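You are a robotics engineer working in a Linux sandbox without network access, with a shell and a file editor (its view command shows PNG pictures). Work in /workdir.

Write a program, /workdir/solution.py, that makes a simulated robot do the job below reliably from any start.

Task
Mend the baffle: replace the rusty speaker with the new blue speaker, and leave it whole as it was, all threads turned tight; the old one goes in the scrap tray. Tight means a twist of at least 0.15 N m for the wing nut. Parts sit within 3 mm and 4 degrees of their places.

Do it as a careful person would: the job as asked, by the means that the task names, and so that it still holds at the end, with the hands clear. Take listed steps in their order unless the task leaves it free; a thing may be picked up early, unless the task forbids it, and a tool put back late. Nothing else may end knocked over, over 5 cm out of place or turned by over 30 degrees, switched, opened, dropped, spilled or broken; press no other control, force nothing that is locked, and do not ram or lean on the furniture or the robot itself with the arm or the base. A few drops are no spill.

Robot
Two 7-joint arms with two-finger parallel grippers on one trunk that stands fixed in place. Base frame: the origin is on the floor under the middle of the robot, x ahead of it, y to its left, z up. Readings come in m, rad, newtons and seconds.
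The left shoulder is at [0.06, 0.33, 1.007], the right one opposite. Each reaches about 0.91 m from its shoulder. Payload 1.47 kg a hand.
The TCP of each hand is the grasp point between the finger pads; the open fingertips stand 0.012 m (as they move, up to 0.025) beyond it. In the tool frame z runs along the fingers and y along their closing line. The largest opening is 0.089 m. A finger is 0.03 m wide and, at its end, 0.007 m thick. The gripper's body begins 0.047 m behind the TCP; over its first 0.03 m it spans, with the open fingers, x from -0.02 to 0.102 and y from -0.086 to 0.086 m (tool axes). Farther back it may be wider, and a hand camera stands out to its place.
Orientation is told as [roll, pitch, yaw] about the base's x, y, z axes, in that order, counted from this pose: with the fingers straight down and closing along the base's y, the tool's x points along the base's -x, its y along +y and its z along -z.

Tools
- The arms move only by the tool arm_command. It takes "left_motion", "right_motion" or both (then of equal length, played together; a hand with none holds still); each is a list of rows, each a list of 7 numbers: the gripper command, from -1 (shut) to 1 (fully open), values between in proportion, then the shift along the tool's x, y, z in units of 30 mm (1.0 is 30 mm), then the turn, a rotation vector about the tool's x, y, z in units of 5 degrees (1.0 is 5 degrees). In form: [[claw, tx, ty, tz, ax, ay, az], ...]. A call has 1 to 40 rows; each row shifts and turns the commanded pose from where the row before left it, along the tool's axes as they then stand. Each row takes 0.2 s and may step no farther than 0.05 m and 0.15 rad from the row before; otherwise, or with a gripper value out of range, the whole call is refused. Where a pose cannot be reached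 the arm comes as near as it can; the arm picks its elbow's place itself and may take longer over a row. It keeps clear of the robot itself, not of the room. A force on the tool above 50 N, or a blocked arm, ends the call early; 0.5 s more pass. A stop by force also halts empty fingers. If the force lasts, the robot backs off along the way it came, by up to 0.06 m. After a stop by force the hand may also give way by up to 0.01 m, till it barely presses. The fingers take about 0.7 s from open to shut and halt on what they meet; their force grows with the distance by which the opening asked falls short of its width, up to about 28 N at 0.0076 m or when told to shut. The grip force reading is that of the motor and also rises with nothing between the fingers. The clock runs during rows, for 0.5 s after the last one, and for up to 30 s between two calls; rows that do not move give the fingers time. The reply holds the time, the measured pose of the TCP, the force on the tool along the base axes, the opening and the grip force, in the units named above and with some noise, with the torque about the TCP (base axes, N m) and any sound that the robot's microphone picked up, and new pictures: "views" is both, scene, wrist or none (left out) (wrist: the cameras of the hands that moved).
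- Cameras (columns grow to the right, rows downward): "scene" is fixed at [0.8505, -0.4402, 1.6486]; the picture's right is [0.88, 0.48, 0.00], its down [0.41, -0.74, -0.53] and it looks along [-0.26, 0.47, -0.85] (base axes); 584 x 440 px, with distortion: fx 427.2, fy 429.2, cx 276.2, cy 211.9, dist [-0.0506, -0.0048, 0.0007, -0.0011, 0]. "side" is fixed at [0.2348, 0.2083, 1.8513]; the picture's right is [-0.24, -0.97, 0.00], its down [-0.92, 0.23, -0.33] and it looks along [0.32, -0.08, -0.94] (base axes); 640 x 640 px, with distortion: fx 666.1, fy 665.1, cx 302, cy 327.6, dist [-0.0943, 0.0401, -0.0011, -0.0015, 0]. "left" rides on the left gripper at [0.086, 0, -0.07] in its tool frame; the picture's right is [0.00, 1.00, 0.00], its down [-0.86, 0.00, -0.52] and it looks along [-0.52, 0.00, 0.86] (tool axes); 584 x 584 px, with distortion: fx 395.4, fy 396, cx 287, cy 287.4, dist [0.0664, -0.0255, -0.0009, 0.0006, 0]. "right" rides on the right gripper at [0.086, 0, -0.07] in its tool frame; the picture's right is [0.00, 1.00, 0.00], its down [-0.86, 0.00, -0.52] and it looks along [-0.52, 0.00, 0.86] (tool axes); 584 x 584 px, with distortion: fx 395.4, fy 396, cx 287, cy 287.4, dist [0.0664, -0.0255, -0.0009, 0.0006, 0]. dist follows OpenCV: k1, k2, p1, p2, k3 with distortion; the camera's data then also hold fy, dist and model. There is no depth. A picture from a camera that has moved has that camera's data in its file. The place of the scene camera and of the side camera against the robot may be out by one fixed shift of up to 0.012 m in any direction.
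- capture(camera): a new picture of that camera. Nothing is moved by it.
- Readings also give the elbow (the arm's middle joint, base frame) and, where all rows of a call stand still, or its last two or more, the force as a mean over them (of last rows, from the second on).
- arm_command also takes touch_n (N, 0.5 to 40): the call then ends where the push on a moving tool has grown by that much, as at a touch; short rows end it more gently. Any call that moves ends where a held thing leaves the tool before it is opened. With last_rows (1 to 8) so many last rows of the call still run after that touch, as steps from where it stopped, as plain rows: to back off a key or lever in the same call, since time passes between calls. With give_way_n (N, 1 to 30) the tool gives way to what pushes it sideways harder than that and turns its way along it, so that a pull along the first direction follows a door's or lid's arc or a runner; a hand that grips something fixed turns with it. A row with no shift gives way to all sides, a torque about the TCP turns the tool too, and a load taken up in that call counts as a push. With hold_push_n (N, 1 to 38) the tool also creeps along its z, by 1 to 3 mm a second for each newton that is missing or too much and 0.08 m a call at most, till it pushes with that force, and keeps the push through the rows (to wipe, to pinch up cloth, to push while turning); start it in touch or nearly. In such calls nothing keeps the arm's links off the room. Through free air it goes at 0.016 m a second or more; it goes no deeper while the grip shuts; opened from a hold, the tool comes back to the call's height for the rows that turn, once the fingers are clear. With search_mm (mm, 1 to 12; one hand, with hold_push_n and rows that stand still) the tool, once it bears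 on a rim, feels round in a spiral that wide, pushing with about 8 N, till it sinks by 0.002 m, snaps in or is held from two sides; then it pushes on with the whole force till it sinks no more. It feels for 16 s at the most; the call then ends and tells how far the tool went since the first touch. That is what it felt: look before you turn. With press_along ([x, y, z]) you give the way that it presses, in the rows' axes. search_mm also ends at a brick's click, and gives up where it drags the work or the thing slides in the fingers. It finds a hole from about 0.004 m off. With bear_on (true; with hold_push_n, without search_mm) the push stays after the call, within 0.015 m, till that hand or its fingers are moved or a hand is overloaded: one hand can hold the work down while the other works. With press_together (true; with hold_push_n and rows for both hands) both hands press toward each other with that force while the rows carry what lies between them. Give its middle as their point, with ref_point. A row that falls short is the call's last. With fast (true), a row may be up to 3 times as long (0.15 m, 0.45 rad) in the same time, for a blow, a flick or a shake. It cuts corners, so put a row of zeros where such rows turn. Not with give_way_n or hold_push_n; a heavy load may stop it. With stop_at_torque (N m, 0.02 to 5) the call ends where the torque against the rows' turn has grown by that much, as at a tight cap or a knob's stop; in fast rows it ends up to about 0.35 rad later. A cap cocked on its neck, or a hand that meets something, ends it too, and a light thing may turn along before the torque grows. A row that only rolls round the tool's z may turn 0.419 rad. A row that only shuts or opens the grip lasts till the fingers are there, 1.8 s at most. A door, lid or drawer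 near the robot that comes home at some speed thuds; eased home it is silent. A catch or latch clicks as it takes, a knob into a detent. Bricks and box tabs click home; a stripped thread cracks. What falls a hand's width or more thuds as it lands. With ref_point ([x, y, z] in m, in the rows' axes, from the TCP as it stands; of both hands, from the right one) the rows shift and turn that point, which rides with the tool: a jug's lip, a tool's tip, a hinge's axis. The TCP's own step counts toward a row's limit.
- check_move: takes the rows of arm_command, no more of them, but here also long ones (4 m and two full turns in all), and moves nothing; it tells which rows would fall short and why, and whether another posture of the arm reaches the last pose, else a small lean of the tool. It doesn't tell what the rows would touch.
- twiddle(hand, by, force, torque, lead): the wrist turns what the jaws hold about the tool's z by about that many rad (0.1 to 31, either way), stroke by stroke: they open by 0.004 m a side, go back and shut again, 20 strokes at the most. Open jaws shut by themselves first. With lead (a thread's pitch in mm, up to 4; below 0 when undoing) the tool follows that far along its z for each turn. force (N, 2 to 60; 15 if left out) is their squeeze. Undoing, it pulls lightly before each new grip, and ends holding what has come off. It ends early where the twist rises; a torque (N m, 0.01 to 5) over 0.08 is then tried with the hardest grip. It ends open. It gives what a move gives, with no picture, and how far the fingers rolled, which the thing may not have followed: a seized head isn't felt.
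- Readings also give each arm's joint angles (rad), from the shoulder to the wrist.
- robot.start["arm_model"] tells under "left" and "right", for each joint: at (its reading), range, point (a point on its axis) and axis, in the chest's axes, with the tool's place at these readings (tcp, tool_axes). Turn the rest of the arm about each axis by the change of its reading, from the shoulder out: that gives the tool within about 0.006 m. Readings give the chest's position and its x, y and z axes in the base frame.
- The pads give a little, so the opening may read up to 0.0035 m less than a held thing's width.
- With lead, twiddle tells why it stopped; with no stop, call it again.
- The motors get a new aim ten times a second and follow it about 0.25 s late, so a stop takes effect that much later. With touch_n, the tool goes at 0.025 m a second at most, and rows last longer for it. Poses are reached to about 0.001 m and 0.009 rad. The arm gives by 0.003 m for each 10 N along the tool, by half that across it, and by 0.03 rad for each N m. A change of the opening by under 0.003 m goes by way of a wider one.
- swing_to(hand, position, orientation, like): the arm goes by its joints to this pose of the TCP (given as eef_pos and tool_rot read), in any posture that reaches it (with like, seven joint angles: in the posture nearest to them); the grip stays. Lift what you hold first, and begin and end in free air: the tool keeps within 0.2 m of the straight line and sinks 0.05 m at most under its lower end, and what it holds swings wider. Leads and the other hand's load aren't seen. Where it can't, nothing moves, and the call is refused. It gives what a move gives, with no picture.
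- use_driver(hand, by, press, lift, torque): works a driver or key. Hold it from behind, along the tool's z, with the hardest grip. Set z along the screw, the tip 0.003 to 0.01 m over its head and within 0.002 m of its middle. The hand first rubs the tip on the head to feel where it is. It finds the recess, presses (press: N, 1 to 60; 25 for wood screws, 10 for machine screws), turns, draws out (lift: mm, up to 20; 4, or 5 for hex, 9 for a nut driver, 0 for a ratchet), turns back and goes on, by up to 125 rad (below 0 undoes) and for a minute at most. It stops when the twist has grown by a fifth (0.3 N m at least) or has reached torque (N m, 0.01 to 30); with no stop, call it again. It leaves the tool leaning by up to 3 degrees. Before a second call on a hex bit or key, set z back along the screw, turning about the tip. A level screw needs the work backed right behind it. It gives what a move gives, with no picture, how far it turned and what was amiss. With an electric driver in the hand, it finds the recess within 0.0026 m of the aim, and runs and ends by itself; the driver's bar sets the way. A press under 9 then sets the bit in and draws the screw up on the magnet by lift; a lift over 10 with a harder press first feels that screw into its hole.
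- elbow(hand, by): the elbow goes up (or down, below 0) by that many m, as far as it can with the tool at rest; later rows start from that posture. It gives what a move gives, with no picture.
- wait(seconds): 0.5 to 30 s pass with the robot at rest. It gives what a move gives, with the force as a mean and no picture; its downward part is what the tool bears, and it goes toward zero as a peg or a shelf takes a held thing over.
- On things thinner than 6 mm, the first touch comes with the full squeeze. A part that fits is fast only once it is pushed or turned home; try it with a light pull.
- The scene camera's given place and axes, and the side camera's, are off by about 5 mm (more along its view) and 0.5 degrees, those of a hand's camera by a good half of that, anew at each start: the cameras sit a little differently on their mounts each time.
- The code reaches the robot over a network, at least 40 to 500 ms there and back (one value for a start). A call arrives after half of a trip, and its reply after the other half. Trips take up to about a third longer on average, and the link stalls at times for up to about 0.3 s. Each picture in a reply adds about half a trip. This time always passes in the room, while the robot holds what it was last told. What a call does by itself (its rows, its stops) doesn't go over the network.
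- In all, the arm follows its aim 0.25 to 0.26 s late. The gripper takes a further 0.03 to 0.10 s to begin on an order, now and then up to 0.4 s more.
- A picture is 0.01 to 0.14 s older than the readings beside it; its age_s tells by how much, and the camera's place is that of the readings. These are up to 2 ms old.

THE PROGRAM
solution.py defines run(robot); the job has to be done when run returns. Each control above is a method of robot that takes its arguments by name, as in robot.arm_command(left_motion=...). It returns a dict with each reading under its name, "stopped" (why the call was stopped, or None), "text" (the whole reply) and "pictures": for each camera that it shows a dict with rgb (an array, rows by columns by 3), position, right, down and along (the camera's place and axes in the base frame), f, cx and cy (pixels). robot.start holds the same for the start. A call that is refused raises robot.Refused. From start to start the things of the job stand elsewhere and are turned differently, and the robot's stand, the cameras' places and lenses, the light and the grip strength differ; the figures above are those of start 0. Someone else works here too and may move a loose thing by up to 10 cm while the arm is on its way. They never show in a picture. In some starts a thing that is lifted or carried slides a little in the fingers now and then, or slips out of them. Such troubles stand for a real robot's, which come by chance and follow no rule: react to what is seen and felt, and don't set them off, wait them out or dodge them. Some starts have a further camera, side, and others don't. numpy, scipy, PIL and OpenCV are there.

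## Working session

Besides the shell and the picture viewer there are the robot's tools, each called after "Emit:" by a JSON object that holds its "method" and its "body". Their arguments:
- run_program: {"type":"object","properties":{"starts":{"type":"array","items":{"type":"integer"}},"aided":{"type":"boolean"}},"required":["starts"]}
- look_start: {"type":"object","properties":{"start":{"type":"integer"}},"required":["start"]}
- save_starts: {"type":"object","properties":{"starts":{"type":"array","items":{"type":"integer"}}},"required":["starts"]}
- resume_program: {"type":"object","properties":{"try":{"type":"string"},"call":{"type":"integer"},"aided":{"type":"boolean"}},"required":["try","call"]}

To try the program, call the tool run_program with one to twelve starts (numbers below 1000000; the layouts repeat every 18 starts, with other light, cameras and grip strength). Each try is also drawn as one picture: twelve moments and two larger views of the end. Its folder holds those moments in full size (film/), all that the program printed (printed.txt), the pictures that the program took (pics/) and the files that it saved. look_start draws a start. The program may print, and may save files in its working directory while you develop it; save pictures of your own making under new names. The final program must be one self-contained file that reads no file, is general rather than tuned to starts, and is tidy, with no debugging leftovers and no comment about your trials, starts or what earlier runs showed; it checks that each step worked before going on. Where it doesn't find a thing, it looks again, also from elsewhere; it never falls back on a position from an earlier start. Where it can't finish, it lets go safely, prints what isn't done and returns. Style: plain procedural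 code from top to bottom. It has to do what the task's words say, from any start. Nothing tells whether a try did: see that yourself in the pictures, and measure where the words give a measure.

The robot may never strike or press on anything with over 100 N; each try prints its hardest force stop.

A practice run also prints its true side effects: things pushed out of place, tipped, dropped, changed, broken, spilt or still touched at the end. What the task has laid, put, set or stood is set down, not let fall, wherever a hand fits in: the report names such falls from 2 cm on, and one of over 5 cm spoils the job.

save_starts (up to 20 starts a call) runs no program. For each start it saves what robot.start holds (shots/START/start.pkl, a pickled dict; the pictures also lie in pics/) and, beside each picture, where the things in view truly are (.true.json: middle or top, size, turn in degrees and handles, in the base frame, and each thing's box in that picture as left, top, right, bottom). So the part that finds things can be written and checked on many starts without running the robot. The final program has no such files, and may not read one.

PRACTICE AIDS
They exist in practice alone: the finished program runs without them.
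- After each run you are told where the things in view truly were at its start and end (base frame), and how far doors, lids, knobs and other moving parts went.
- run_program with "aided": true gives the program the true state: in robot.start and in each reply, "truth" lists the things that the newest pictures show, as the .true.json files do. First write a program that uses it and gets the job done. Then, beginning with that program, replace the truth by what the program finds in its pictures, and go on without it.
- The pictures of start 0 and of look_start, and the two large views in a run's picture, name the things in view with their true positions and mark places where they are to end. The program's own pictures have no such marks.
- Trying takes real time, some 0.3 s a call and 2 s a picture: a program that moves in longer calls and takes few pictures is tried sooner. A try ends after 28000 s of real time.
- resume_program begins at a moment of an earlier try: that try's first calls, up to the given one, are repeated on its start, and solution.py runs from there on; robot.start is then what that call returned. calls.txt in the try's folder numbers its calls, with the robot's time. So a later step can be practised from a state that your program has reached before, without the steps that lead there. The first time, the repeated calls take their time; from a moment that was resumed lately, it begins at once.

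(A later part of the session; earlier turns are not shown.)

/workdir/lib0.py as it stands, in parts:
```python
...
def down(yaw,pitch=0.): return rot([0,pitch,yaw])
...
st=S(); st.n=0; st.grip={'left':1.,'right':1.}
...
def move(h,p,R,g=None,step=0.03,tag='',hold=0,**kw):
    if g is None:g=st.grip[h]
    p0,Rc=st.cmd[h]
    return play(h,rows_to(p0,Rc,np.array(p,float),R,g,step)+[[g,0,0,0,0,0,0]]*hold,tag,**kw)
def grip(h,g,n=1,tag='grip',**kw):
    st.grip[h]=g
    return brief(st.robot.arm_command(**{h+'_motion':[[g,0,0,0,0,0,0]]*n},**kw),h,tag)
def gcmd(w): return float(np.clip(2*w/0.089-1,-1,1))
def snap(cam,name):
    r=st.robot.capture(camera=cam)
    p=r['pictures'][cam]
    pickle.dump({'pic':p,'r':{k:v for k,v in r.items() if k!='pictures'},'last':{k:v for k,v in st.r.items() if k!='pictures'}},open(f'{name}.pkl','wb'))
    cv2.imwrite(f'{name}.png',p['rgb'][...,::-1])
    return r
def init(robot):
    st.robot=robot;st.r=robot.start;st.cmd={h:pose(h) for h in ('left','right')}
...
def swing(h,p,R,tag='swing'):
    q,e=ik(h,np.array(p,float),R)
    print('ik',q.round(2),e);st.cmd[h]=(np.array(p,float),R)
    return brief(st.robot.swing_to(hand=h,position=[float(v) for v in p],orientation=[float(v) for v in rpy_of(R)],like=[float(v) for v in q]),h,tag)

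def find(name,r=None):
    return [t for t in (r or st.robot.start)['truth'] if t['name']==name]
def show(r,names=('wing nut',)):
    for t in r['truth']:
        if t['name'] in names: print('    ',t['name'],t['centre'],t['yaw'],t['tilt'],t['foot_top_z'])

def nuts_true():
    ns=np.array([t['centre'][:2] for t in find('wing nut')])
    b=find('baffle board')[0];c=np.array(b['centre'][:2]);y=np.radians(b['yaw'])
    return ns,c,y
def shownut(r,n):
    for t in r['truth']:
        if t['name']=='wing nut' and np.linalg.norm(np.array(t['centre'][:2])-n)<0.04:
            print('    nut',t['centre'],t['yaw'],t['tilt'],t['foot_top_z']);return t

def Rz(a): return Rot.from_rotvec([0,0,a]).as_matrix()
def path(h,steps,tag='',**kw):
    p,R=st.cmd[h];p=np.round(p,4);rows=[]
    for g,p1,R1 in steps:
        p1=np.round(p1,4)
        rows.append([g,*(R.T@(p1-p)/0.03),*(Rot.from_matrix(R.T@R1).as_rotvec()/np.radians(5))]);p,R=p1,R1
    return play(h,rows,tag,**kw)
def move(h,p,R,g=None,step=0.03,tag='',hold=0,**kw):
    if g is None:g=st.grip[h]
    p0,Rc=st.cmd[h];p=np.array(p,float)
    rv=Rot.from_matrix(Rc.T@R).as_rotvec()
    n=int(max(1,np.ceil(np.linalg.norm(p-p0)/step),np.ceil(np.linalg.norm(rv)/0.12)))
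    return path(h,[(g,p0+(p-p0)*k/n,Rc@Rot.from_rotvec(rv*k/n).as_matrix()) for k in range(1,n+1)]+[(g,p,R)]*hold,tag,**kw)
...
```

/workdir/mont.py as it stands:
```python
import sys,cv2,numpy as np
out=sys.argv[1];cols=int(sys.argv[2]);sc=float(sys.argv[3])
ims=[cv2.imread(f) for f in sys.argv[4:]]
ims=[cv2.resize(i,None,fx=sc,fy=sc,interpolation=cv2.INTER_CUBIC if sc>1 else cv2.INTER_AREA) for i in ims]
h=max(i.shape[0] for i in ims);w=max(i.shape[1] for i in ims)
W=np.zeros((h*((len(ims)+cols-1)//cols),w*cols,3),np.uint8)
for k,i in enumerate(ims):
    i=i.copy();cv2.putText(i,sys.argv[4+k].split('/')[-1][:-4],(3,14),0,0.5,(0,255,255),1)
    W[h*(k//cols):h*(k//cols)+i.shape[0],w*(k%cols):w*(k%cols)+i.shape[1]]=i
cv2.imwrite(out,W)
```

```bash
cd /workdir; for s in 0 9 4 2; do echo == $s; tail -n +12 runs/006_start$s/log.txt | cut -c1-190; done
```

```text
== 0
== 9
== 4
turn t65 p 560.7 149.1 814.1 yaw 1.71 F -0.4 -0.5 0.1 T -0.02 -0.02 -0.02 op 8.8 gf 0
    nut [0.561, 0.149, 0.787] -96.0 0 [0.78, 0.794]
grip t66 p 560.7 149.1 814.0 yaw 1.71 F -0.3 -0.2 0.1 T -0.01 -0.02 0.00 op 19.9 gf 0
 t67 p 560.9 149.1 814.8 yaw 1.71 F -0.3 0.5 0.3 T -0.02 0.02 -0.07 op 19.9 gf 0
grip t68 p 560.9 149.2 814.8 yaw 1.71 F 0.8 0.1 -0.1 T 0.01 -0.02 -0.01 op 2.5 gf 24
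    nut [0.561, 0.149, 0.787] -82.0 0 [0.78, 0.794]
pull t70 p 560.8 149.1 818.3 yaw 1.71 F 1.5 0.5 0.4 T 0.03 -0.01 0.04 op 2.5 gf 24
    nut [0.561, 0.149, 0.79] -82.0 0 [0.783, 0.797]
pull t73 p 561.2 148.7 834.0 yaw 1.71 F -0.8 0.3 -0.8 T 0.03 -0.03 0.01 op 2.5 gf 24
    nut [0.561, 0.148, 0.806] -82.0 0 [0.799, 0.813]
 t74 p 561.2 149.5 826.0 yaw 1.71 F -0.5 -0.2 -0.2 T 0.02 0.00 -0.03 op 2.5 gf 24
settle t75 p 560.5 148.1 826.3 yaw 1.71 F 0.2 0.3 0.3 T 0.00 -0.04 0.01 op 2.5 gf 24
settle t76 p 561.3 149.7 826.8 yaw 1.71 F -1.3 -0.2 -0.4 T 0.01 0.02 -0.02 op 2.5 gf 24
settle t77 p 561.2 149.6 826.8 yaw 1.71 F 0.6 -0.2 -0.2 T -0.03 0.02 -0.01 op 2.5 gf 24
settle t78 p 560.7 148.2 826.6 yaw 1.71 F 0.1 -0.2 -0.2 T 0.00 -0.02 -0.01 op 2.5 gf 24
lower t80 p 561.1 148.7 819.4 yaw 1.71 F -0.2 0.6 -0.2 T 0.03 0.00 -0.05 op 2.5 gf 24 stopped in row 9 (left hand): the force on the tool changed by as much as was asked; the commanded pose 
    nut [0.561, 0.149, 0.791] -82.0 0 [0.784, 0.798]
search t88 p 559.3 149.0 814.8 yaw 1.71 F 0.3 -0.6 -0.1 T -0.02 -0.02 -0.04 op 2.5 gf 24 the left tool went since the first touch: [-0.0014, 0.0001, -0.0001] stopped in row 3 (left hand): it
    nut [0.56, 0.149, 0.787] -82.0 0 [0.78, 0.794]
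grip t90 p 559.2 149.1 814.7 yaw 1.71 F -0.8 0.0 0.1 T 0.01 -0.04 0.02 op 34.0 gf 0
    nut [0.56, 0.149, 0.787] -82.0 0 [0.78, 0.794]
 t91 p 560.8 149.3 813.0 yaw 1.71 F 0.4 0.3 0.3 T -0.02 -0.01 0.03 op 34.0 gf 0
 t95 p 561.0 149.9 813.1 yaw -3.00 F -0.1 0.0 -0.5 T 0.01 0.00 0.00 op 34.0 gf 0
 t98 p 560.6 148.5 814.0 yaw -1.43 F 0.0 0.4 0.1 T -0.01 -0.02 0.01 op 34.0 gf 0
grip t99 p 560.6 148.7 813.8 yaw -1.43 F 0.0 0.9 0.4 T 0.02 -0.03 -0.01 op 8.1 gf 0
turn t108 p 560.5 149.2 812.3 yaw -1.43 F 0.1 0.3 -0.1 T -0.02 0.00 -0.06 op 8.1 gf 0
    nut [0.56, 0.149, 0.786] -80.0 0 [0.779, 0.793]
turn t116 p 560.2 148.5 812.0 yaw -1.43 F -1.4 -0.3 -0.5 T 0.04 0.03 0.05 op 8.5 gf 0
    nut [0.56, 0.149, 0.785] -72.0 0 [0.778, 0.792]
turn t125 p 560.2 148.6 810.8 yaw -1.44 F -2.0 0.1 -0.6 T 0.01 0.07 0.04 op 8.7 gf 1
    nut [0.56, 0.149, 0.784] -70.0 0 [0.777, 0.791]
turn t134 p 560.8 149.4 810.2 yaw -1.43 F 0.0 1.0 -0.6 T 0.03 0.00 -0.01 op 8.6 gf 0
    nut [0.56, 0.149, 0.784] -74.0 0 [0.777, 0.791]
turn t143 p 560.9 149.2 809.3 yaw -1.43 F -1.2 0.4 0.2 T -0.01 0.02 -0.02 op 7.5 gf 0
    nut [0.56, 0.149, 0.783] -75.0 0 [0.776, 0.79]
tight t148 p 559.7 149.2 809.1 yaw 1.71 F -0.7 -0.7 -0.7 T 0.01 -0.01 0.04 op 8.0 gf 1
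    nut [0.56, 0.149, 0.782] 110.0 0 [0.775, 0.789]
back t152 p 560.8 149.1 809.2 yaw -1.43 F -0.7 0.0 -0.5 T -0.01 0.01 0.03 op 8.0 gf 0
tight t157 p 560.0 147.9 808.8 yaw 1.70 F -1.7 -1.2 0.3 T 0.00 0.06 0.07 op 8.4 gf 2
    nut [0.56, 0.149, 0.782] -69.0 0 [0.775, 0.789]
back t160 p 561.0 148.9 808.9 yaw -1.43 F -1.5 -0.2 -1.3 T -0.01 0.05 0.02 op 9.0 gf 1
tight t162 p 561.0 150.1 808.6 yaw -2.33 F -1.0 0.6 0.0 T 0.03 -0.01 0.09 op 9.9 gf 4 stopped in row 7 (left hand): the torque grew by the amount asked; the commanded pose is now the measure
    nut [0.56, 0.149, 0.782] -117.0 0 [0.775, 0.789]
more t164 p 561.1 150.1 808.6 yaw -2.37 F 0.3 0.0 -0.2 T 0.03 0.02 0.09 op 10.7 gf 6
more t166 p 561.1 150.2 808.6 yaw -2.41 F 2.3 -2.2 -0.3 T -0.04 0.01 0.14 op 11.0 gf 6
more t168 p 561.2 150.1 808.6 yaw -2.45 F -0.2 -0.7 -0.4 T 0.02 0.02 0.17 op 11.0 gf 6
more t169 p 561.3 150.1 808.6 yaw -2.49 F 1.1 -0.6 0.4 T -0.02 -0.03 0.16 op 11.0 gf 6
more t170 p 561.3 150.2 808.6 yaw -2.53 F 2.5 -1.9 0.0 T -0.01 -0.07 0.17 op 11.0 gf 7
more t172 p 561.3 150.1 808.7 yaw -2.57 F 2.3 -2.5 1.2 T -0.05 -0.06 0.15 op 11.5 gf 8
more t174 p 561.4 150.0 808.7 yaw -2.61 F 1.5 -4.9 -0.3 T -0.06 -0.07 0.15 op 11.5 gf 8
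more t175 p 561.5 149.9 808.7 yaw -2.65 F 0.1 -1.3 -0.2 T -0.03 0.03 0.16 op 11.5 gf 8
    nut [0.56, 0.149, 0.782] -131.0 0 [0.775, 0.789]
== 2
turn t68 p 582.6 276.9 813.3 yaw 1.66 F -0.9 -0.3 0.4 T -0.02 0.00 -0.01 op 8.6 gf 0
    nut [0.583, 0.278, 0.787] -94.0 0 [0.78, 0.794]
grip t69 p 582.6 276.8 813.3 yaw 1.66 F 0.5 0.1 -0.2 T 0.02 0.00 -0.01 op 20.5 gf 0
 t70 p 582.9 277.0 806.4 yaw 1.66 F -0.2 0.4 0.8 T 0.00 0.01 0.00 op 20.5 gf 0
grip t71 p 582.8 277.0 806.2 yaw 1.66 F -0.5 0.3 0.5 T -0.02 0.02 -0.02 op 11.2 gf 28
    nut [0.583, 0.277, 0.787] -97.0 0 [0.78, 0.794]
pull t73 p 583.1 276.9 809.5 yaw 1.66 F 0.1 0.4 -0.7 T -0.02 -0.01 0.00 op 11.2 gf 28
    nut [0.583, 0.277, 0.79] -97.0 0 [0.783, 0.797]
pull t76 p 582.9 277.2 826.1 yaw 1.66 F -0.1 -0.5 0.5 T -0.01 0.03 0.03 op 11.2 gf 28
    nut [0.583, 0.277, 0.807] -97.0 0 [0.8, 0.814]
 t77 p 585.5 277.6 817.9 yaw 1.66 F -0.5 -0.6 -0.1 T 0.02 0.03 0.00 op 11.2 gf 28
settle t78 p 585.0 277.7 817.6 yaw 1.66 F -0.5 0.1 0.2 T 0.01 -0.01 0.01 op 11.2 gf 28
settle t78 p 584.3 278.9 817.4 yaw 1.66 F 0.0 -0.3 -0.3 T 0.01 0.01 0.03 op 11.2 gf 27
settle t79 p 584.8 277.4 818.5 yaw 1.66 F 0.6 0.0 0.3 T 0.01 0.05 -0.04 op 11.2 gf 27
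settle t80 p 584.5 278.8 817.6 yaw 1.66 F 0.1 0.3 -0.3 T -0.01 -0.04 0.02 op 11.2 gf 28
lower t82 p 584.9 277.9 815.1 yaw 1.66 F -0.3 0.3 1.0 T 0.00 0.01 0.01 op 11.2 gf 28 stopped in row 5 (left hand): the force on the tool changed by as much as was asked; the commanded pose n
    nut [0.585, 0.278, 0.796] -97.0 0 [0.789, 0.803]
search t87 p 582.5 277.3 806.2 yaw 1.66 F 0.0 -0.5 1.8 T 0.02 -0.04 0.00 op 11.2 gf 28 the left tool went since the first touch: [-0.0026, -0.0005, -0.0092] stopped in row 3 (left hand): it 
    nut [0.582, 0.277, 0.787] -97.0 0 [0.78, 0.794]
grip t88 p 582.4 277.3 806.2 yaw 1.66 F 0.0 -0.8 -0.5 T 0.00 0.01 0.00 op 33.7 gf 0
    nut [0.582, 0.277, 0.787] -97.0 0 [0.78, 0.794]
 t89 p 583.1 277.2 813.3 yaw 1.66 F -0.4 -0.5 -0.6 T 0.02 0.02 -0.02 op 33.7 gf 0
 t93 p 583.1 277.6 813.2 yaw -3.05 F 0.3 -0.8 -0.8 T 0.01 0.03 0.00 op 33.7 gf 0
 t96 p 582.7 277.2 812.8 yaw -1.48 F 0.2 1.0 0.4 T -0.02 0.00 0.02 op 33.7 gf 0
grip t97 p 582.6 276.5 813.2 yaw -1.48 F -0.4 -0.4 -0.2 T -0.01 0.02 -0.04 op 7.8 gf 1
turn t106 p 582.7 277.0 812.8 yaw -1.48 F 0.1 0.3 0.1 T -0.04 0.02 0.00 op 7.3 gf 0
    nut [0.583, 0.277, 0.786] -75.0 0 [0.779, 0.793]
turn t114 p 582.8 277.3 811.6 yaw -1.48 F 0.2 0.0 -0.2 T -0.03 0.00 0.00 op 7.4 gf 0
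    nut [0.583, 0.277, 0.785] -74.0 0 [0.778, 0.792]
turn t122 p 582.8 276.9 811.2 yaw -1.48 F -2.4 -1.2 0.6 T 0.03 0.01 0.01 op 8.7 gf 1
    nut [0.582, 0.277, 0.784] -71.0 0 [0.777, 0.791]
turn t131 p 582.7 277.2 809.7 yaw -1.48 F -0.7 0.5 0.4 T 0.04 0.02 0.03 op 8.7 gf 1
    nut [0.582, 0.277, 0.784] -71.0 0 [0.777, 0.791]
turn t140 p 583.4 277.2 808.9 yaw -1.48 F -1.8 -0.2 -0.2 T -0.06 0.02 -0.01 op 9.2 gf 1
    nut [0.583, 0.277, 0.783] -73.0 0 [0.776, 0.79]
tight t144 p 582.7 277.0 809.1 yaw 1.65 F -0.5 -0.5 0.1 T 0.02 0.00 0.03 op 8.9 gf 1
    nut [0.583, 0.277, 0.782] 109.0 0 [0.775, 0.789]
back t148 p 583.0 277.1 808.6 yaw -1.48 F -0.7 -0.7 -0.4 T -0.01 0.04 0.02 op 7.5 gf 1
tight t153 p 583.0 277.0 808.4 yaw 1.66 F -0.4 0.2 -0.6 T 0.04 0.03 0.01 op 7.5 gf 1
    nut [0.583, 0.277, 0.782] -74.0 0 [0.775, 0.789]
back t156 p 583.2 277.5 808.3 yaw -1.49 F -0.2 0.1 0.2 T 0.00 0.04 0.02 op 7.3 gf 1
tight t159 p 582.8 277.3 808.3 yaw -2.36 F 0.2 0.0 0.1 T 0.04 -0.02 0.08 op 8.8 gf 3 stopped in row 7 (left hand): the torque grew by the amount asked; the commanded pose is now the measured
    nut [0.583, 0.277, 0.782] -122.0 0 [0.775, 0.789]
more t161 p 582.8 277.3 808.3 yaw -2.40 F 0.1 -0.3 -0.3 T 0.04 0.02 0.12 op 9.2 gf 5
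more t162 p 582.8 277.3 808.3 yaw -2.44 F -0.4 1.5 0.3 T -0.02 0.01 0.12 op 9.5 gf 5
more t164 p 582.8 277.3 808.3 yaw -2.48 F 1.0 -0.7 -1.0 T -0.04 -0.04 0.14 op 9.5 gf 6
more t165 p 582.8 277.3 808.3 yaw -2.51 F -1.2 0.0 0.6 T -0.03 0.05 0.13 op 9.5 gf 6
more t167 p 582.8 277.3 808.3 yaw -2.55 F -0.9 -0.1 0.7 T 0.00 0.00 0.13 op 9.5 gf 6
more t168 p 582.9 277.4 808.3 yaw -2.59 F -0.8 -0.1 1.2 T 0.02 -0.01 0.11 op 10.0 gf 6
more t170 p 582.9 277.4 808.3 yaw -2.63 F 0.0 -0.3 0.2 T 0.03 0.04 0.11 op 10.0 gf 6
more t171 p 582.9 277.4 808.3 yaw -2.67 F -1.7 0.9 -1.3 T -0.01 0.00 0.13 op 10.0 gf 7
    nut [0.583, 0.277, 0.782] -136.0 0 [0.775, 0.789]
```

```bash
cd /workdir; for s in 0 9; do echo == $s; tail -n 3 runs/006_start$s/log.txt | cut -c1-290; done; R=runs/006_start; python3 mont.py pics/t.png 3 1 ${R}4/c1.png ${R}4/c3.png ${R}4/c4.png ${R}2/c1.png ${R}2/c3.png ${R}2/c6.png
```

```text
== 0
turn t14 p 569.1 279.2 808.8 yaw 1.34 F 2.0 -1.3 -1.3 T -0.02 -0.06 -0.05 op 4.7 gf 10
turn t21 p 569.2 280.2 810.0 yaw 1.34 F 2.8 1.3 -1.2 T 0.01 -0.04 0.00 op 9.3 gf 2
turn t26 p 569.2 279.1 809.8 yaw 2.48 F -0.1 -1.4 0.2 T 0.04 0.01 -0.03 op 8.0 gf 0 stopped in row 20 (left hand): the held thing left the tool; the commanded pose is now the measured one
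== 9
turn t22 p 558.4 225.6 809.5 yaw 1.53 F 2.0 -0.2 1.0 T -0.01 -0.02 -0.01 op 8.6 gf 1
turn t30 p 558.1 225.8 810.4 yaw 1.54 F -0.5 0.2 1.4 T 0.03 0.03 -0.05 op 8.6 gf 0
turn t39 p 558.1 226.2 812.6 yaw 1.53 F 0.5 -0.8 0.7 T 0.03 0.00 0.03 op 8.6 gf 0 stopped in row 32 (left hand): the held thing left the tool; the commanded pose is now the measured one
```

View /workdir/pics/t.png

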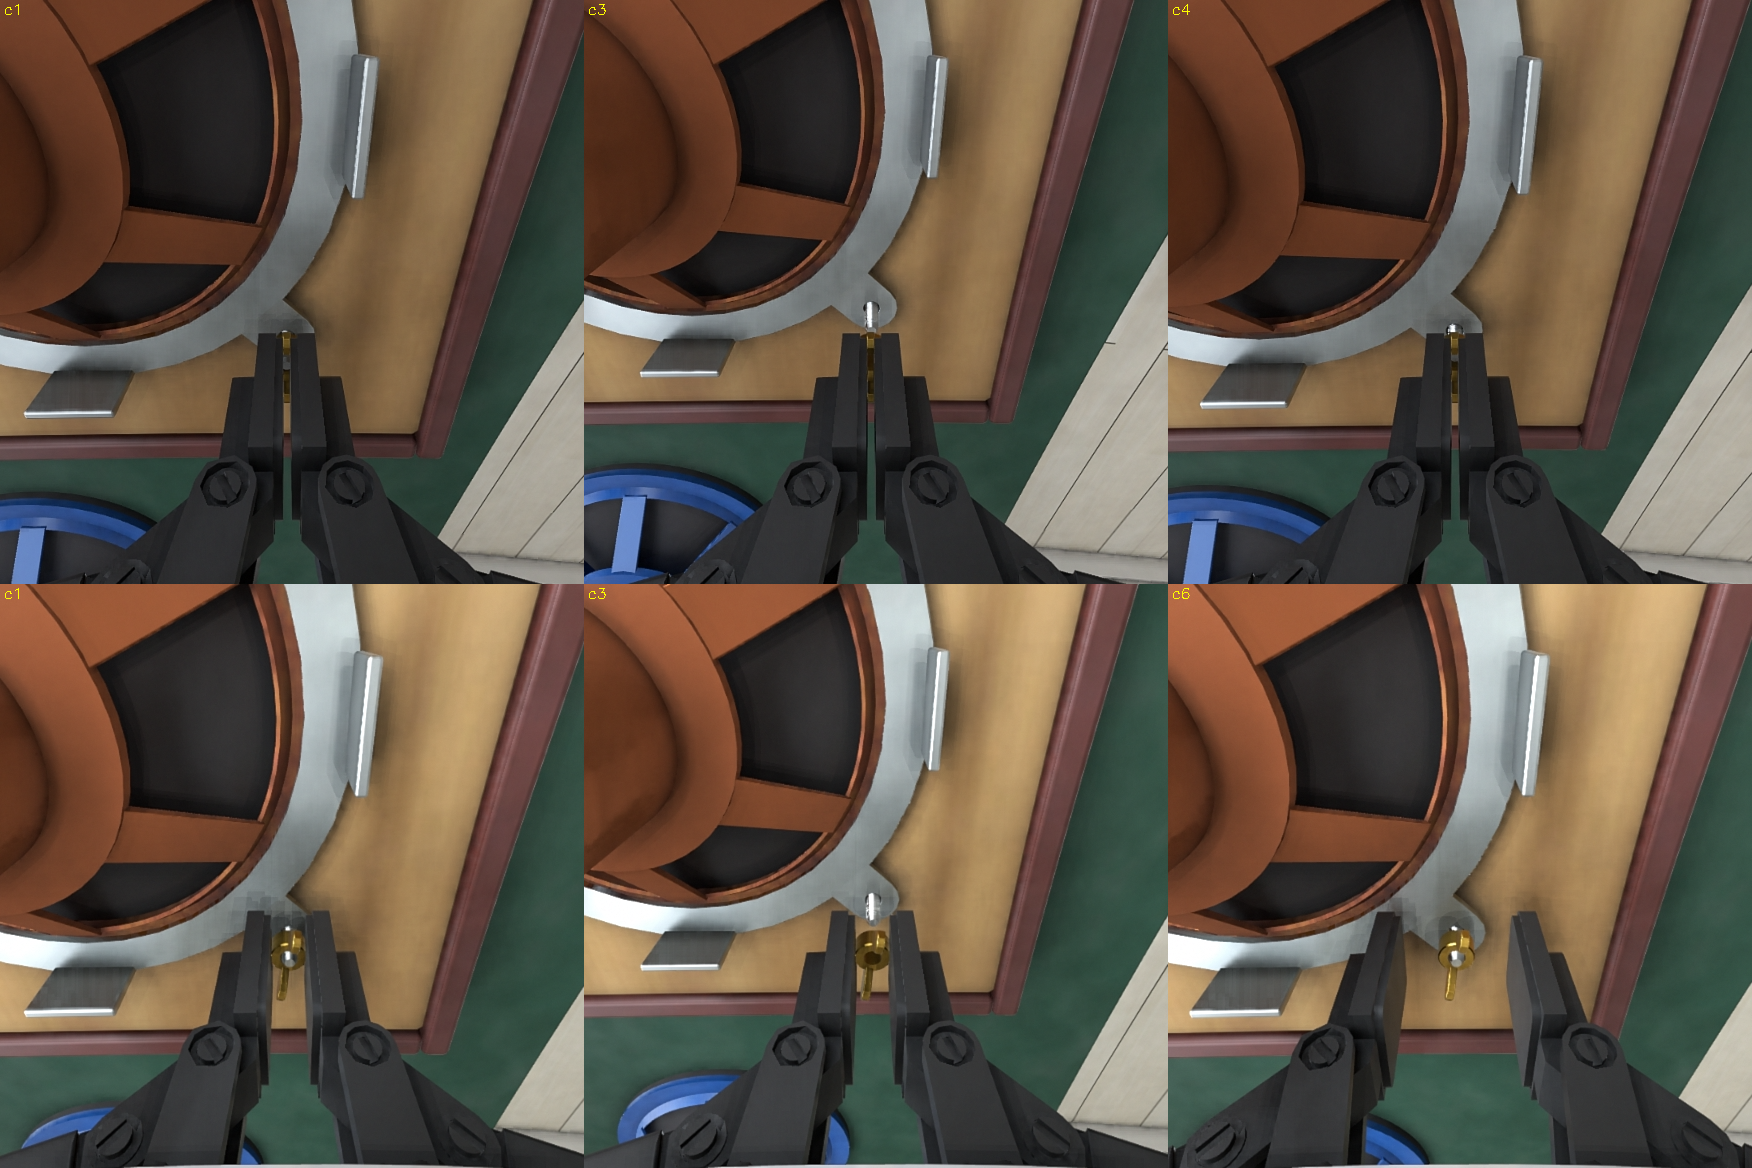

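```bash
cd /workdir; cat >> lib0.py <<'E'
U=np.array([0,0,1.])
def yaw_of(R): return np.arctan2(-R[1,0],-R[0,0])
def wrap(a): return (a+np.pi)%(2*np.pi)-np.pi
def azim(h,p): return np.arctan2(p[1]-(0.33 if h=='left' else -0.33),p[0]-0.06)
def j7(h,p,yaw): return wrap(yaw-azim(h,p)-np.pi)
def go(h,p,yaw,g=None,step=0.04,tag='go',tilt=0.,**kw):
    if g is None:g=st.grip[h]
    p0,Rc=st.cmd[h];p=np.array(p,float)
    y0=yaw_of(Rc);a0=azim(h,p0)+np.pi+j7(h,p0,y0);a1=azim(h,p)+np.pi+j7(h,p,yaw)
    T0=Rot.from_matrix(down(y0).T@Rc).as_rotvec();T1=np.array([0,tilt,0])
    n=int(max(1,np.ceil(np.linalg.norm(p-p0)/step),np.ceil(abs(a1-a0)/0.35),np.ceil(np.linalg.norm(T1-T0)/0.1)))
    return path(h,[(g,p0+(p-p0)*k/n,down(a0+(a1-a0)*k/n)@Rot.from_rotvec(T0+(T1-T0)*k/n).as_matrix()) for k in range(1,n+1)],tag,fast=True,**kw)
def best(h,p,yaw,want=0.,per=np.pi):
    return min((yaw+k*per for k in range(4)),key=lambda y:abs(j7(h,p,y)-want))
SW=np.pi+0.3
def strokes(h,n,z,y0,sg,count):
    gs,gO=gcmd(0.008),gcmd(0.036)
    for i in range(count):
        z+=sg*0.0004;p=np.array([*n,z])
        s=[(gs,p,down(y0+sg*SW*k/8)) for k in range(1,9)]+[(gO,p+U*0.0001,down(y0+sg*SW))]+[(gO,p,down(y0+sg*SW*k/8)) for k in range(7,-1,-1)]+[(gO,p+U*0.0001,down(y0)),(gs,p,down(y0))]
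        r=path(h,s,'half',fast=True)
        if r['stopped']:
            go(h,p,yaw_of(st.cmd[h][1]),g=gO);go(h,p,y0);grip(h,gs)
    return z
E
cat > body.py <<'E'
def run(robot):
    init(robot);h='left'
    ns,c,y=nuts_true();y+=np.pi/2
    var={0.197:0,0.154:1,0.144:2,0.23:3}[c[1]]
    B=Rz(y)[:2,:2]
    gs,gO=gcmd(0.008),gcmd(0.036)
    ALL=('wing nut','clamp ring','rusty speaker','blue speaker','baffle board')
    if var==3:
        n=ns[np.argmin(np.linalg.norm(ns-[0.06,0.33],axis=1))]
        y0=best(h,n,y+np.pi/2,1.6)
        swing(h,[*n,0.9],down(y0));move(h,[*n,0.83],down(y0),g=gO);move(h,[*n,0.808],down(y0));grip(h,gs)
        for i in range(40):
            r=move(h,[*n,0.808],down(y0-0.08*(i+1)),tag='more',hold=3)
            if i%4==3:shownut(snap(h,'f'),n)
            if r['stopped'] or 'crack' in r['text']:break
        return
    swing('right',[0.4,-0.3,1.05],down(np.pi))
    def views(name,zs=(0.96,)):
        k=0
        for z in zs:
          for a in (-2.3,-0.8,0.8,2.3):
            yw=azim(h,c)+np.pi+a
            go(h,[*(c-0.03*np.array([np.cos(yw),np.sin(yw)])),z],yw,g=1)
            snap(h,'%s%d'%(name,k));k+=1
    swing(h,[*c,0.98],down(azim(h,c)+np.pi-2.3))
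    views('v',(0.96,0.90))
    for k,(sx,sy) in enumerate(((-1,1),(1,1),(1,-1),(-1,-1))):
        n=c+B@np.array([sx,sy])*0.0693;n=ns[np.argmin(np.linalg.norm(ns-n,axis=1))]
        y0=best(h,n,y+np.pi/2,-1.6)
        go(h,[*n,0.87],y0,g=gO);go(h,[*n,0.83],y0);snap(h,'n%d'%k);go(h,[*n,0.808],y0);grip(h,gs)
        z=strokes(h,n,0.808,y0,1,14)
        grip(h,gcmd(0.022));go(h,[*n,0.8060],y0);grip(h,-1)
        move(h,[*n,0.82],down(y0),step=0.003,tag='pull',touch_n=5)
        shownut(snap(h,'h%d'%k),n)
        s=c+B@np.array([sx*0.047,sy*0.104]);ys=y-sy*np.pi/2
        go(h,[*n,0.826],y0);go(h,[*s,0.826],ys);go(h,[*s,0.805],ys)
        move(h,[*s,0.78],down(ys),step=0.002,tag='down',touch_n=2)
        grip(h,gcmd(0.024));go(h,[*s,0.83],ys)
        shownut(snap(h,'p%d'%k),s)
        go(h,[*s,0.87],ys)
    views('w')
    t=c+B@np.array([-0.086,0]) if var!=1 else c+B@np.array([0,0.086])
    yt=best(h,t,y+np.pi/2 if var!=1 else y)
    go(h,[*t,0.88],yt,g=gcmd(0.02));go(h,[*t,0.83],yt);snap(h,'r0');go(h,[*t,0.803],yt);grip(h,-1);snap(h,'r1')
    move(h,[*t,0.825],down(yt),step=0.002,tag='lift',touch_n=8,hold=3);show(snap(h,'r2'),('clamp ring',))
    go(h,[*t,0.90],yt,step=0.015);show(snap(h,'r3'),('clamp ring',));snap('scene','r3s')
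    b=np.array(find('blue speaker')[0]['centre'][:2])
    d=b+np.array([-0.03,0.21])-c
    go(h,[*(t+d),0.90],yt,step=0.02);go(h,[*(t+d),0.79],yt,step=0.02);show(snap(h,'r4'),('clamp ring',))
    move(h,[*(t+d),0.76],down(yt),step=0.002,tag='down',touch_n=3);grip(h,gcmd(0.02));go(h,[*(t+d),0.83],yt)
    go(h,[*(c+d),0.92],yt,g=1);show(snap(h,'r5'),('clamp ring',))
    go(h,[*c,0.96],yt)
    views('x')
    yc=azim(h,c)+np.pi
    go(h,[*c,0.9],yc);go(h,[*c,0.838],yc);grip(h,-1)
    move(h,[*c,0.86],down(yc),step=0.002,tag='lift',touch_n=15,hold=3);go(h,[*c,0.93],yc);show(snap(h,'s0'),ALL[2:3])
    T=np.array(find('scrap tray')[0]['centre'][:2])
    if var==2:
        go(h,[*(T+[0,0.015]),0.88],azim(h,T)+np.pi,step=0.02);snap(h,'s1')
        p,R=st.cmd[h];move(h,[*p[:2],0.83],R);move(h,[*p[:2],0.80],R,step=0.002,touch_n=4,tag='down');grip(h,1);move(h,[*p[:2],0.93],R);show(snap(h,'s2'),ALL[2:3])
    else:
        go(h,[*(c+d),0.93],yc,step=0.02);go(h,[*(c+d),0.84],yc);move(h,[*(c+d),0.80],down(yc),step=0.002,touch_n=4,tag='down');grip(h,1);go(h,[*(c+d),0.96],yc)
    go(h,[*c,0.96],yc)
    views('y',(0.96,0.86))
    go(h,[*(c+B@[-0.06,0]),0.86],y+np.pi,g=-1)
    for k,off in enumerate(([-0.105,0],[-0.131,0],[-0.0,0.0])):
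        p=c+B@np.array(off);go(h,[*p,0.83],y+np.pi/2);go(h,[*p,0.805],y+np.pi/2);move(h,[*p,0.77],down(y+np.pi/2),step=0.002,touch_n=2,tag='probe');go(h,[*p,0.83],y+np.pi/2)
    go(h,[*c,0.95],yc,g=1)
    c=b;views('z')
E
cat lib0.py body.py > solution.py
```

```text
(no output)
```

Emit:
{"method": "run_program", "body": {"starts": [0,9,10,14], "aided": true}}

```text
start 0: the program ran to its end; ended at 493 s after 232 calls; force stops 1, the hardest at 50 N; side effects: none; picture: runs/007_start0/film.png
truly, at the start (base frame, m): baffle board middle [0.621, 0.197, 0.764], turned -103.0 degrees; blue speaker middle [0.645, 0.507, 0.78], turned -34.0 degrees; clamp ring middle [0.621, 0.197, 0.783], turned -103.0 degrees; wing nut middle [0.674, 0.114, 0.782], turned -103.0 degrees; wing nut middle [0.704, 0.249, 0.782], turned -103.0 degrees; wing nut middle [0.569, 0.28, 0.782], turned -103.0 degrees; wing nut middle [0.538, 0.145, 0.782], turned -103.0 degrees; rusty speaker middle [0.621, 0.197, 0.804], turned -103.0 degrees; scrap top [0.625, -0.173, 0.744], turned -64.0 degrees; scrap tray middle [0.625, -0.173, 0.755], turned -64.0 degrees
truly, at the end (base frame, m): baffle board middle [0.643, 0.153, 0.764], turned -102.0 degrees; blue speaker middle [0.645, 0.507, 0.78], turned -34.0 degrees; clamp ring middle [0.616, 0.718, 0.751], turned -103.0 degrees; wing nut middle [0.665, 0.041, 0.777], turned -99.0 degrees; wing nut middle [0.709, 0.244, 0.777], turned 77.0 degrees; wing nut middle [0.619, 0.265, 0.777], turned 84.0 degrees; wing nut middle [0.574, 0.062, 0.777], turned -108.0 degrees; rusty speaker middle [0.642, 0.153, 0.805], turned -103.0 degrees; scrap top [0.625, -0.173, 0.744], turned -64.0 degrees; scrap tray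 middle [0.625, -0.173, 0.755], turned -64.0 degrees

start 9: the program ran to its end; ended at 496 s after 235 calls; force stops 0; side effects: none; picture: runs/007_start9/film.png
truly, at the start (base frame, m): baffle board middle [0.626, 0.154, 0.764], turned -92.0 degrees; blue speaker middle [0.701, 0.422, 0.78], turned 168.0 degrees; clamp ring middle [0.626, 0.154, 0.783], turned -92.0 degrees; wing nut middle [0.693, 0.083, 0.782], turned -92.0 degrees; wing nut middle [0.697, 0.222, 0.782], turned -92.0 degrees; wing nut middle [0.558, 0.226, 0.782], turned -92.0 degrees; wing nut middle [0.554, 0.087, 0.782], turned -92.0 degrees; rusty speaker middle [0.626, 0.154, 0.804], turned -92.0 degrees; scrap top [0.671, -0.145, 0.744], turned -93.0 degrees; scrap tray middle [0.671, -0.145, 0.755], turned -93.0 degrees
truly, at the end (base frame, m): baffle board middle [0.626, 0.154, 0.764], turned -92.0 degrees; blue speaker middle [0.701, 0.422, 0.78], turned 168.0 degrees; clamp ring middle [0.669, 0.632, 0.751], turned -92.0 degrees; wing nut middle [0.669, 0.048, 0.777], turned -93.0 degrees; wing nut middle [0.677, 0.258, 0.777], turned -94.0 degrees; wing nut middle [0.583, 0.26, 0.777], turned 89.0 degrees; wing nut middle [0.575, 0.052, 0.777], turned -93.0 degrees; rusty speaker middle [0.674, 0.631, 0.792], turned -92.0 degrees; scrap top [0.671, -0.145, 0.744], turned -93.0 degrees; leaflet middle [0.919, 0.159, 0.873], turned -92.0 degrees; scrap tray middle [0.671, -0.145, 0.755], turned -93.0 degrees

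start 10: the program ran to its end; ended at 480 s after 234 calls; force stops 0; side effects: none; picture: runs/007_start10/film.png
truly, at the start (base frame, m): baffle board middle [0.513, 0.144, 0.764], turned -96.0 degrees; blue speaker middle [0.554, 0.472, 0.78], turned -66.0 degrees; clamp ring middle [0.513, 0.144, 0.783], turned -96.0 degrees; wing nut middle [0.574, 0.067, 0.782], turned -96.0 degrees; wing nut middle [0.589, 0.205, 0.782], turned -96.0 degrees; wing nut middle [0.451, 0.22, 0.782], turned -96.0 degrees; wing nut middle [0.436, 0.082, 0.782], turned -96.0 degrees; rusty speaker middle [0.513, 0.144, 0.804], turned -96.0 degrees; scrap top [0.54, -0.194, 0.744], turned -74.0 degrees; scrap tray middle [0.54, -0.194, 0.755], turned -74.0 degrees
truly, at the end (base frame, m): baffle board middle [0.512, 0.144, 0.764], turned -96.0 degrees; blue speaker middle [0.554, 0.472, 0.78], turned -66.0 degrees; clamp ring middle [0.523, 0.681, 0.751], turned -96.0 degrees; wing nut middle [0.55, 0.036, 0.777], turned -94.0 degrees; wing nut middle [0.57, 0.242, 0.777], turned 80.0 degrees; wing nut middle [0.477, 0.254, 0.777], turned 85.0 degrees; wing nut middle [0.455, 0.044, 0.777], turned -99.0 degrees; rusty speaker middle [0.54, -0.179, 0.784], turned -121.0 degrees; scrap top [0.54, -0.194, 0.744], turned -74.0 degrees; scrap tray middle [0.54, -0.194, 0.755], turned -74.0 degrees; leaflet middle [0.813, 0.238, 0.873], turned -90.0 degrees

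start 14: the program ran to its end; ended at 81 s after 54 calls; force stops 0; side effects: sb nut2 is still touched; picture: runs/007_start14/film.png
truly, at the start (base frame, m): baffle board middle [0.568, 0.23, 0.764], turned -96.0 degrees; blue speaker middle [0.563, 0.518, 0.78], turned -113.0 degrees; clamp ring middle [0.568, 0.23, 0.783], turned -96.0 degrees; wing nut middle [0.629, 0.153, 0.782], turned -96.0 degrees; wing nut middle [0.644, 0.291, 0.782], turned -96.0 degrees; wing nut middle [0.507, 0.307, 0.782], turned -96.0 degrees; wing nut middle [0.491, 0.169, 0.782], turned -96.0 degrees; rusty speaker middle [0.568, 0.23, 0.804], turned -96.0 degrees; scrap top [0.581, -0.095, 0.744], turned -69.0 degrees; scrap tray middle [0.581, -0.095, 0.755], turned -69.0 degrees
truly, at the end (base frame, m): baffle board middle [0.568, 0.23, 0.764], turned -96.0 degrees; blue speaker middle [0.563, 0.518, 0.78], turned -113.0 degrees; clamp ring middle [0.568, 0.23, 0.783], turned -96.0 degrees; wing nut middle [0.629, 0.153, 0.782], turned -96.0 degrees; wing nut middle [0.644, 0.291, 0.782], turned -96.0 degrees; wing nut middle [0.507, 0.307, 0.782], turned 118.0 degrees; wing nut middle [0.491, 0.169, 0.782], turned -96.0 degrees; rusty speaker middle [0.568, 0.23, 0.804], turned -96.0 degrees; scrap top [0.581, -0.095, 0.744], turned -69.0 degrees; scrap tray middle [0.581, -0.095, 0.755], turned -69.0 degrees; leaflet middle [0.862, 0.17, 0.873], turned -92.0 degrees
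```

```bash
cd /workdir; tail -n +6 runs/007_start14/log.txt | awk '{if($1=="more")print $8,$16,$18,$20,$21,$22,$23,$24,$25,$26; else print}' | tr '\n' ';'; for s in 0 9 10; do echo == $s; grep -c 'held thing' runs/007_start$s/log.txt; done;  grep -v -E '^(half|go|ik).* gf [0-9]+$' runs/007_start10/log.txt | cut -c1-130
```

```text
-1.75 0.02 7.0 0      ;-1.83 -0.04 7.0 0      ;-1.91 0.04 8.3 3      ;-1.99 0.08 9.0 4      ;    nut [0.507, 0.307, 0.782] -100.0 0 [0.775, 0.789];-2.07 0.12 9.2 4      ;-2.15 0.09 9.7 4      ;-2.23 0.11 9.7 4      ;-2.31 0.12 10.0 6      ;    nut [0.507, 0.307, 0.782] -116.0 0 [0.775, 0.789];-2.39 0.15 10.0 6      ;-2.47 0.13 10.6 6      ;-2.55 0.13 10.6 7      ;-2.63 0.14 10.6 7      ;    nut [0.507, 0.307, 0.782] -133.0 0 [0.775, 0.789];-2.71 0.16 10.9 8      ;-2.79 0.20 11.1 9      ;-2.87 0.19 11.1 8      ;-2.95 0.18 11.1 9      ;    nut [0.507, 0.307, 0.782] -149.0 0 [0.775, 0.789];-3.03 0.24 11.9 10      ;-3.11 0.26 11.9 11      ;3.10 0.20 11.9 11      ;3.01 0.22 11.9 11      ;    nut [0.507, 0.307, 0.782] -165.0 0 [0.775, 0.789];2.93 0.23 12.4 11      ;2.86 0.23 12.4 12      ;2.77 0.23 12.8 12      ;2.70 0.28 12.9 14      ;    nut [0.507, 0.307, 0.782] 179.0 0 [0.775, 0.789];2.62 0.30 12.9 14      ;2.54 0.28 13.7 15      ;2.46 0.28 13.8 16      ;2.38 0.31 13.8 16      ;    nut [0.507, 0.307, 0.782] 163.0 0 [0.775, 0.789];2.30 0.26 13.8 15      ;2.22 0.30 13.8 16      ;2.14 0.34 15.0 17      ;2.06 0.29 14.8 18      ;    nut [0.507, 0.307, 0.782] 147.0 0 [0.775, 0.789];1.98 0.33 14.8 18      ;1.90 0.32 15.2 17      ;1.82 0.27 16.1 17      ;1.74 0.30 17.2 20      ;    nut [0.507, 0.307, 0.782] 135.0 0 [0.775, 0.789];1.66 0.35 17.7 21      ;1.58 0.40 17.7 28      ;1.50 0.43 17.7 28      ;1.42 0.42 17.7 28      ;    nut [0.507, 0.307, 0.782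] 118.0 0 [0.775, 0.789];== 0
1
== 9
1
== 10
0
ik [ 0.09 -0.47  0.    2.25  0.    1.36  0.09] 6.553097602286401e-08
swing t4 p 399.8 -300.3 1049.8 yaw 3.14 F 0.1 -0.2 0.8 T 0.02 -0.04 0.04 op 88.9 gf 0
ik [ 0.39  0.06  0.    1.93 -0.    1.15 -2.3 ] 4.4203592144580173e-07
swing t6 p 513.5 143.7 979.7 yaw 0.45 F -0.4 -0.2 -0.3 T -0.01 0.02 -0.01 op 88.8 gf 0
grip t26 p 450.2 220.9 807.1 yaw 1.46 F -0.1 0.1 0.6 T -0.01 -0.03 -0.01 op 7.6 gf 0
grip t98 p 450.8 220.3 813.4 yaw 1.47 F 0.5 -0.3 0.0 T -0.01 -0.02 -0.02 op 21.6 gf 0
grip t100 p 451.0 221.1 806.3 yaw 1.47 F -0.4 0.3 -0.4 T -0.02 0.00 -0.03 op 11.6 gf 28
pull t101 p 451.1 220.4 819.7 yaw 1.47 F 0.1 -0.1 0.4 T -0.04 -0.04 -0.02 op 11.6 gf 28
    nut [0.451, 0.219, 0.8] -95.0 0 [0.793, 0.807]
down t107 p 477.1 253.0 796.5 yaw -1.68 F 0.0 0.0 1.0 T 0.00 0.03 0.01 op 11.6 gf 28 stopped in row 7 (left hand): the force on th
grip t108 p 477.1 253.1 796.5 yaw -1.68 F 1.3 0.5 0.4 T -0.01 0.00 -0.01 op 24.7 gf 0
    nut [0.477, 0.254, 0.777] 85.0 0 [0.77, 0.784]
grip t115 p 588.6 203.5 807.1 yaw 1.46 F -0.2 0.6 1.0 T 0.02 0.02 0.00 op 8.5 gf 0
grip t185 p 588.8 205.4 812.9 yaw 1.47 F 0.0 -0.5 -1.1 T 0.00 0.01 0.02 op 22.8 gf 0
grip t187 p 588.6 204.4 804.6 yaw 1.47 F -0.9 0.2 -0.2 T 0.03 0.01 0.01 op 11.5 gf 28
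pull t189 p 588.7 203.3 819.1 yaw 1.47 F 1.0 0.0 0.3 T -0.01 0.00 -0.02 op 11.5 gf 28
    nut [0.589, 0.204, 0.801] -100.0 0 [0.794, 0.808]
down t194 p 569.7 242.0 795.1 yaw -1.68 F 0.5 0.7 0.3 T -0.03 0.03 -0.04 op 11.5 gf 28 stopped in row 6 (left hand): the force on 
grip t196 p 570.7 242.3 795.2 yaw -1.67 F -0.6 -0.3 0.3 T 0.01 -0.03 0.03 op 24.2 gf 0
    nut [0.57, 0.242, 0.777] 80.0 0 [0.77, 0.784]
grip t203 p 575.3 66.4 808.0 yaw 1.47 F -0.3 -0.8 -0.2 T -0.01 0.05 0.01 op 8.7 gf 0
grip t274 p 575.5 67.5 813.9 yaw 1.47 F -0.6 -0.3 -0.2 T 0.01 0.00 0.00 op 22.2 gf 0
grip t276 p 574.5 67.5 806.1 yaw 1.47 F -2.6 0.5 0.0 T 0.02 0.06 -0.02 op 11.6 gf 28
pull t277 p 575.5 66.5 821.0 yaw 1.47 F 0.2 0.3 0.3 T 0.02 0.04 0.00 op 11.6 gf 28
    nut [0.576, 0.066, 0.802] -94.0 0 [0.794, 0.809]
down t282 p 550.6 36.0 796.3 yaw 1.47 F 0.4 -0.1 0.3 T 0.00 0.00 0.05 op 11.6 gf 28 stopped in row 6 (left hand): the force on the
grip t282 p 550.6 35.9 796.2 yaw 1.47 F 0.0 -0.1 0.0 T -0.01 -0.03 0.00 op 24.5 gf 0
    nut [0.551, 0.036, 0.777] -94.0 0 [0.77, 0.784]
grip t289 p 435.2 80.8 807.5 yaw 1.47 F 0.3 0.3 -0.7 T 0.00 0.00 0.02 op 8.5 gf 0
grip t360 p 436.0 81.9 813.5 yaw 1.47 F -0.1 0.2 0.0 T -0.02 -0.03 0.00 op 21.9 gf 0
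grip t362 p 436.5 82.9 805.4 yaw 1.47 F -0.5 0.6 0.5 T -0.02 0.01 0.00 op 11.4 gf 28
pull t363 p 436.3 82.4 819.4 yaw 1.47 F -0.4 -0.8 0.4 T -0.01 -0.04 0.03 op 11.4 gf 28
    nut [0.436, 0.082, 0.801] -99.0 0 [0.794, 0.808]
down t368 p 455.6 45.2 795.8 yaw 1.47 F -0.1 -0.7 -0.1 T 0.00 -0.01 -0.03 op 11.4 gf 27 stopped in row 7 (left hand): the force on
grip t369 p 455.6 45.2 795.8 yaw 1.47 F 0.4 0.1 -0.4 T 0.01 -0.02 0.03 op 24.4 gf 0
    nut [0.456, 0.045, 0.777] -99.0 0 [0.77, 0.784]
grip t383 p 426.5 153.8 801.6 yaw 1.47 F 1.8 -0.7 -1.1 T -0.04 -0.06 0.00 op 2.9 gf 25
lift t387 p 427.3 153.5 825.5 yaw 1.47 F 0.0 1.2 -2.5 T 0.02 0.15 0.03 op 3.2 gf 26
     clamp ring [0.512, 0.144, 0.805] -96.0 1 [0.793, 0.818]
     clamp ring [0.512, 0.142, 0.879] -96.0 1 [0.867, 0.892]
     clamp ring [0.522, 0.681, 0.772] -96.0 1 [0.76, 0.785]
down t401 p 437.5 690.8 769.8 yaw 1.47 F -0.8 -0.1 -1.1 T 0.01 0.06 -0.03 op 2.7 gf 25 stopped in row 14 (left hand): the force on
grip t402 p 437.6 690.8 769.9 yaw 1.47 F 0.1 -0.4 1.3 T -0.01 0.05 -0.03 op 19.8 gf 0
     clamp ring [0.523, 0.681, 0.751] -96.0 0 [0.74, 0.762]
grip t418 p 512.5 143.8 839.0 yaw 2.75 F -1.6 0.6 2.0 T -0.42 0.30 -0.18 op 52.0 gf 28
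lift t422 p 513.0 143.6 860.4 yaw 2.75 F 0.7 -0.2 -5.2 T -0.02 -0.04 -0.01 op 52.0 gf 28
     rusty speaker [0.511, 0.143, 0.895] -96.0 0 [0.854, 0.935]
 t428 p 540.4 -179.9 828.3 yaw 2.31 F -0.4 -0.6 -4.4 T 0.01 -0.03 -0.01 op 52.0 gf 28
down t431 p 539.7 -179.6 819.1 yaw 2.31 F 1.6 -0.6 -3.2 T 0.01 -0.02 -0.03 op 52.0 gf 28 stopped in row 9 (left hand): the force o
grip t432 p 539.7 -179.6 819.1 yaw 2.31 F 0.7 0.0 -0.6 T 0.03 0.01 0.01 op 88.4 gf 0
 t433 p 538.9 -179.3 927.8 yaw 2.31 F -0.1 0.3 0.2 T -0.02 -0.02 -0.01 op 88.4 gf 0
     rusty speaker [0.54, -0.179, 0.784] -121.0 0 [0.744, 0.825]
probe t459 p 409.1 155.0 794.4 yaw 1.46 F 0.7 -0.1 0.2 T -0.01 0.00 0.02 op 0.0 gf 22 stopped in row 7 (left hand): the force on t
probe t463 p 382.3 157.9 798.5 yaw 1.46 F -0.1 -0.6 0.2 T -0.03 -0.03 0.00 op 0.0 gf 22 stopped in row 5 (left hand): the force on
probe t470 p 513.4 144.4 776.4 yaw 1.46 F -0.6 -0.3 0.4 T -0.02 0.00 0.02 op 0.0 gf 23 stopped in row 17 (left hand): the force on
```

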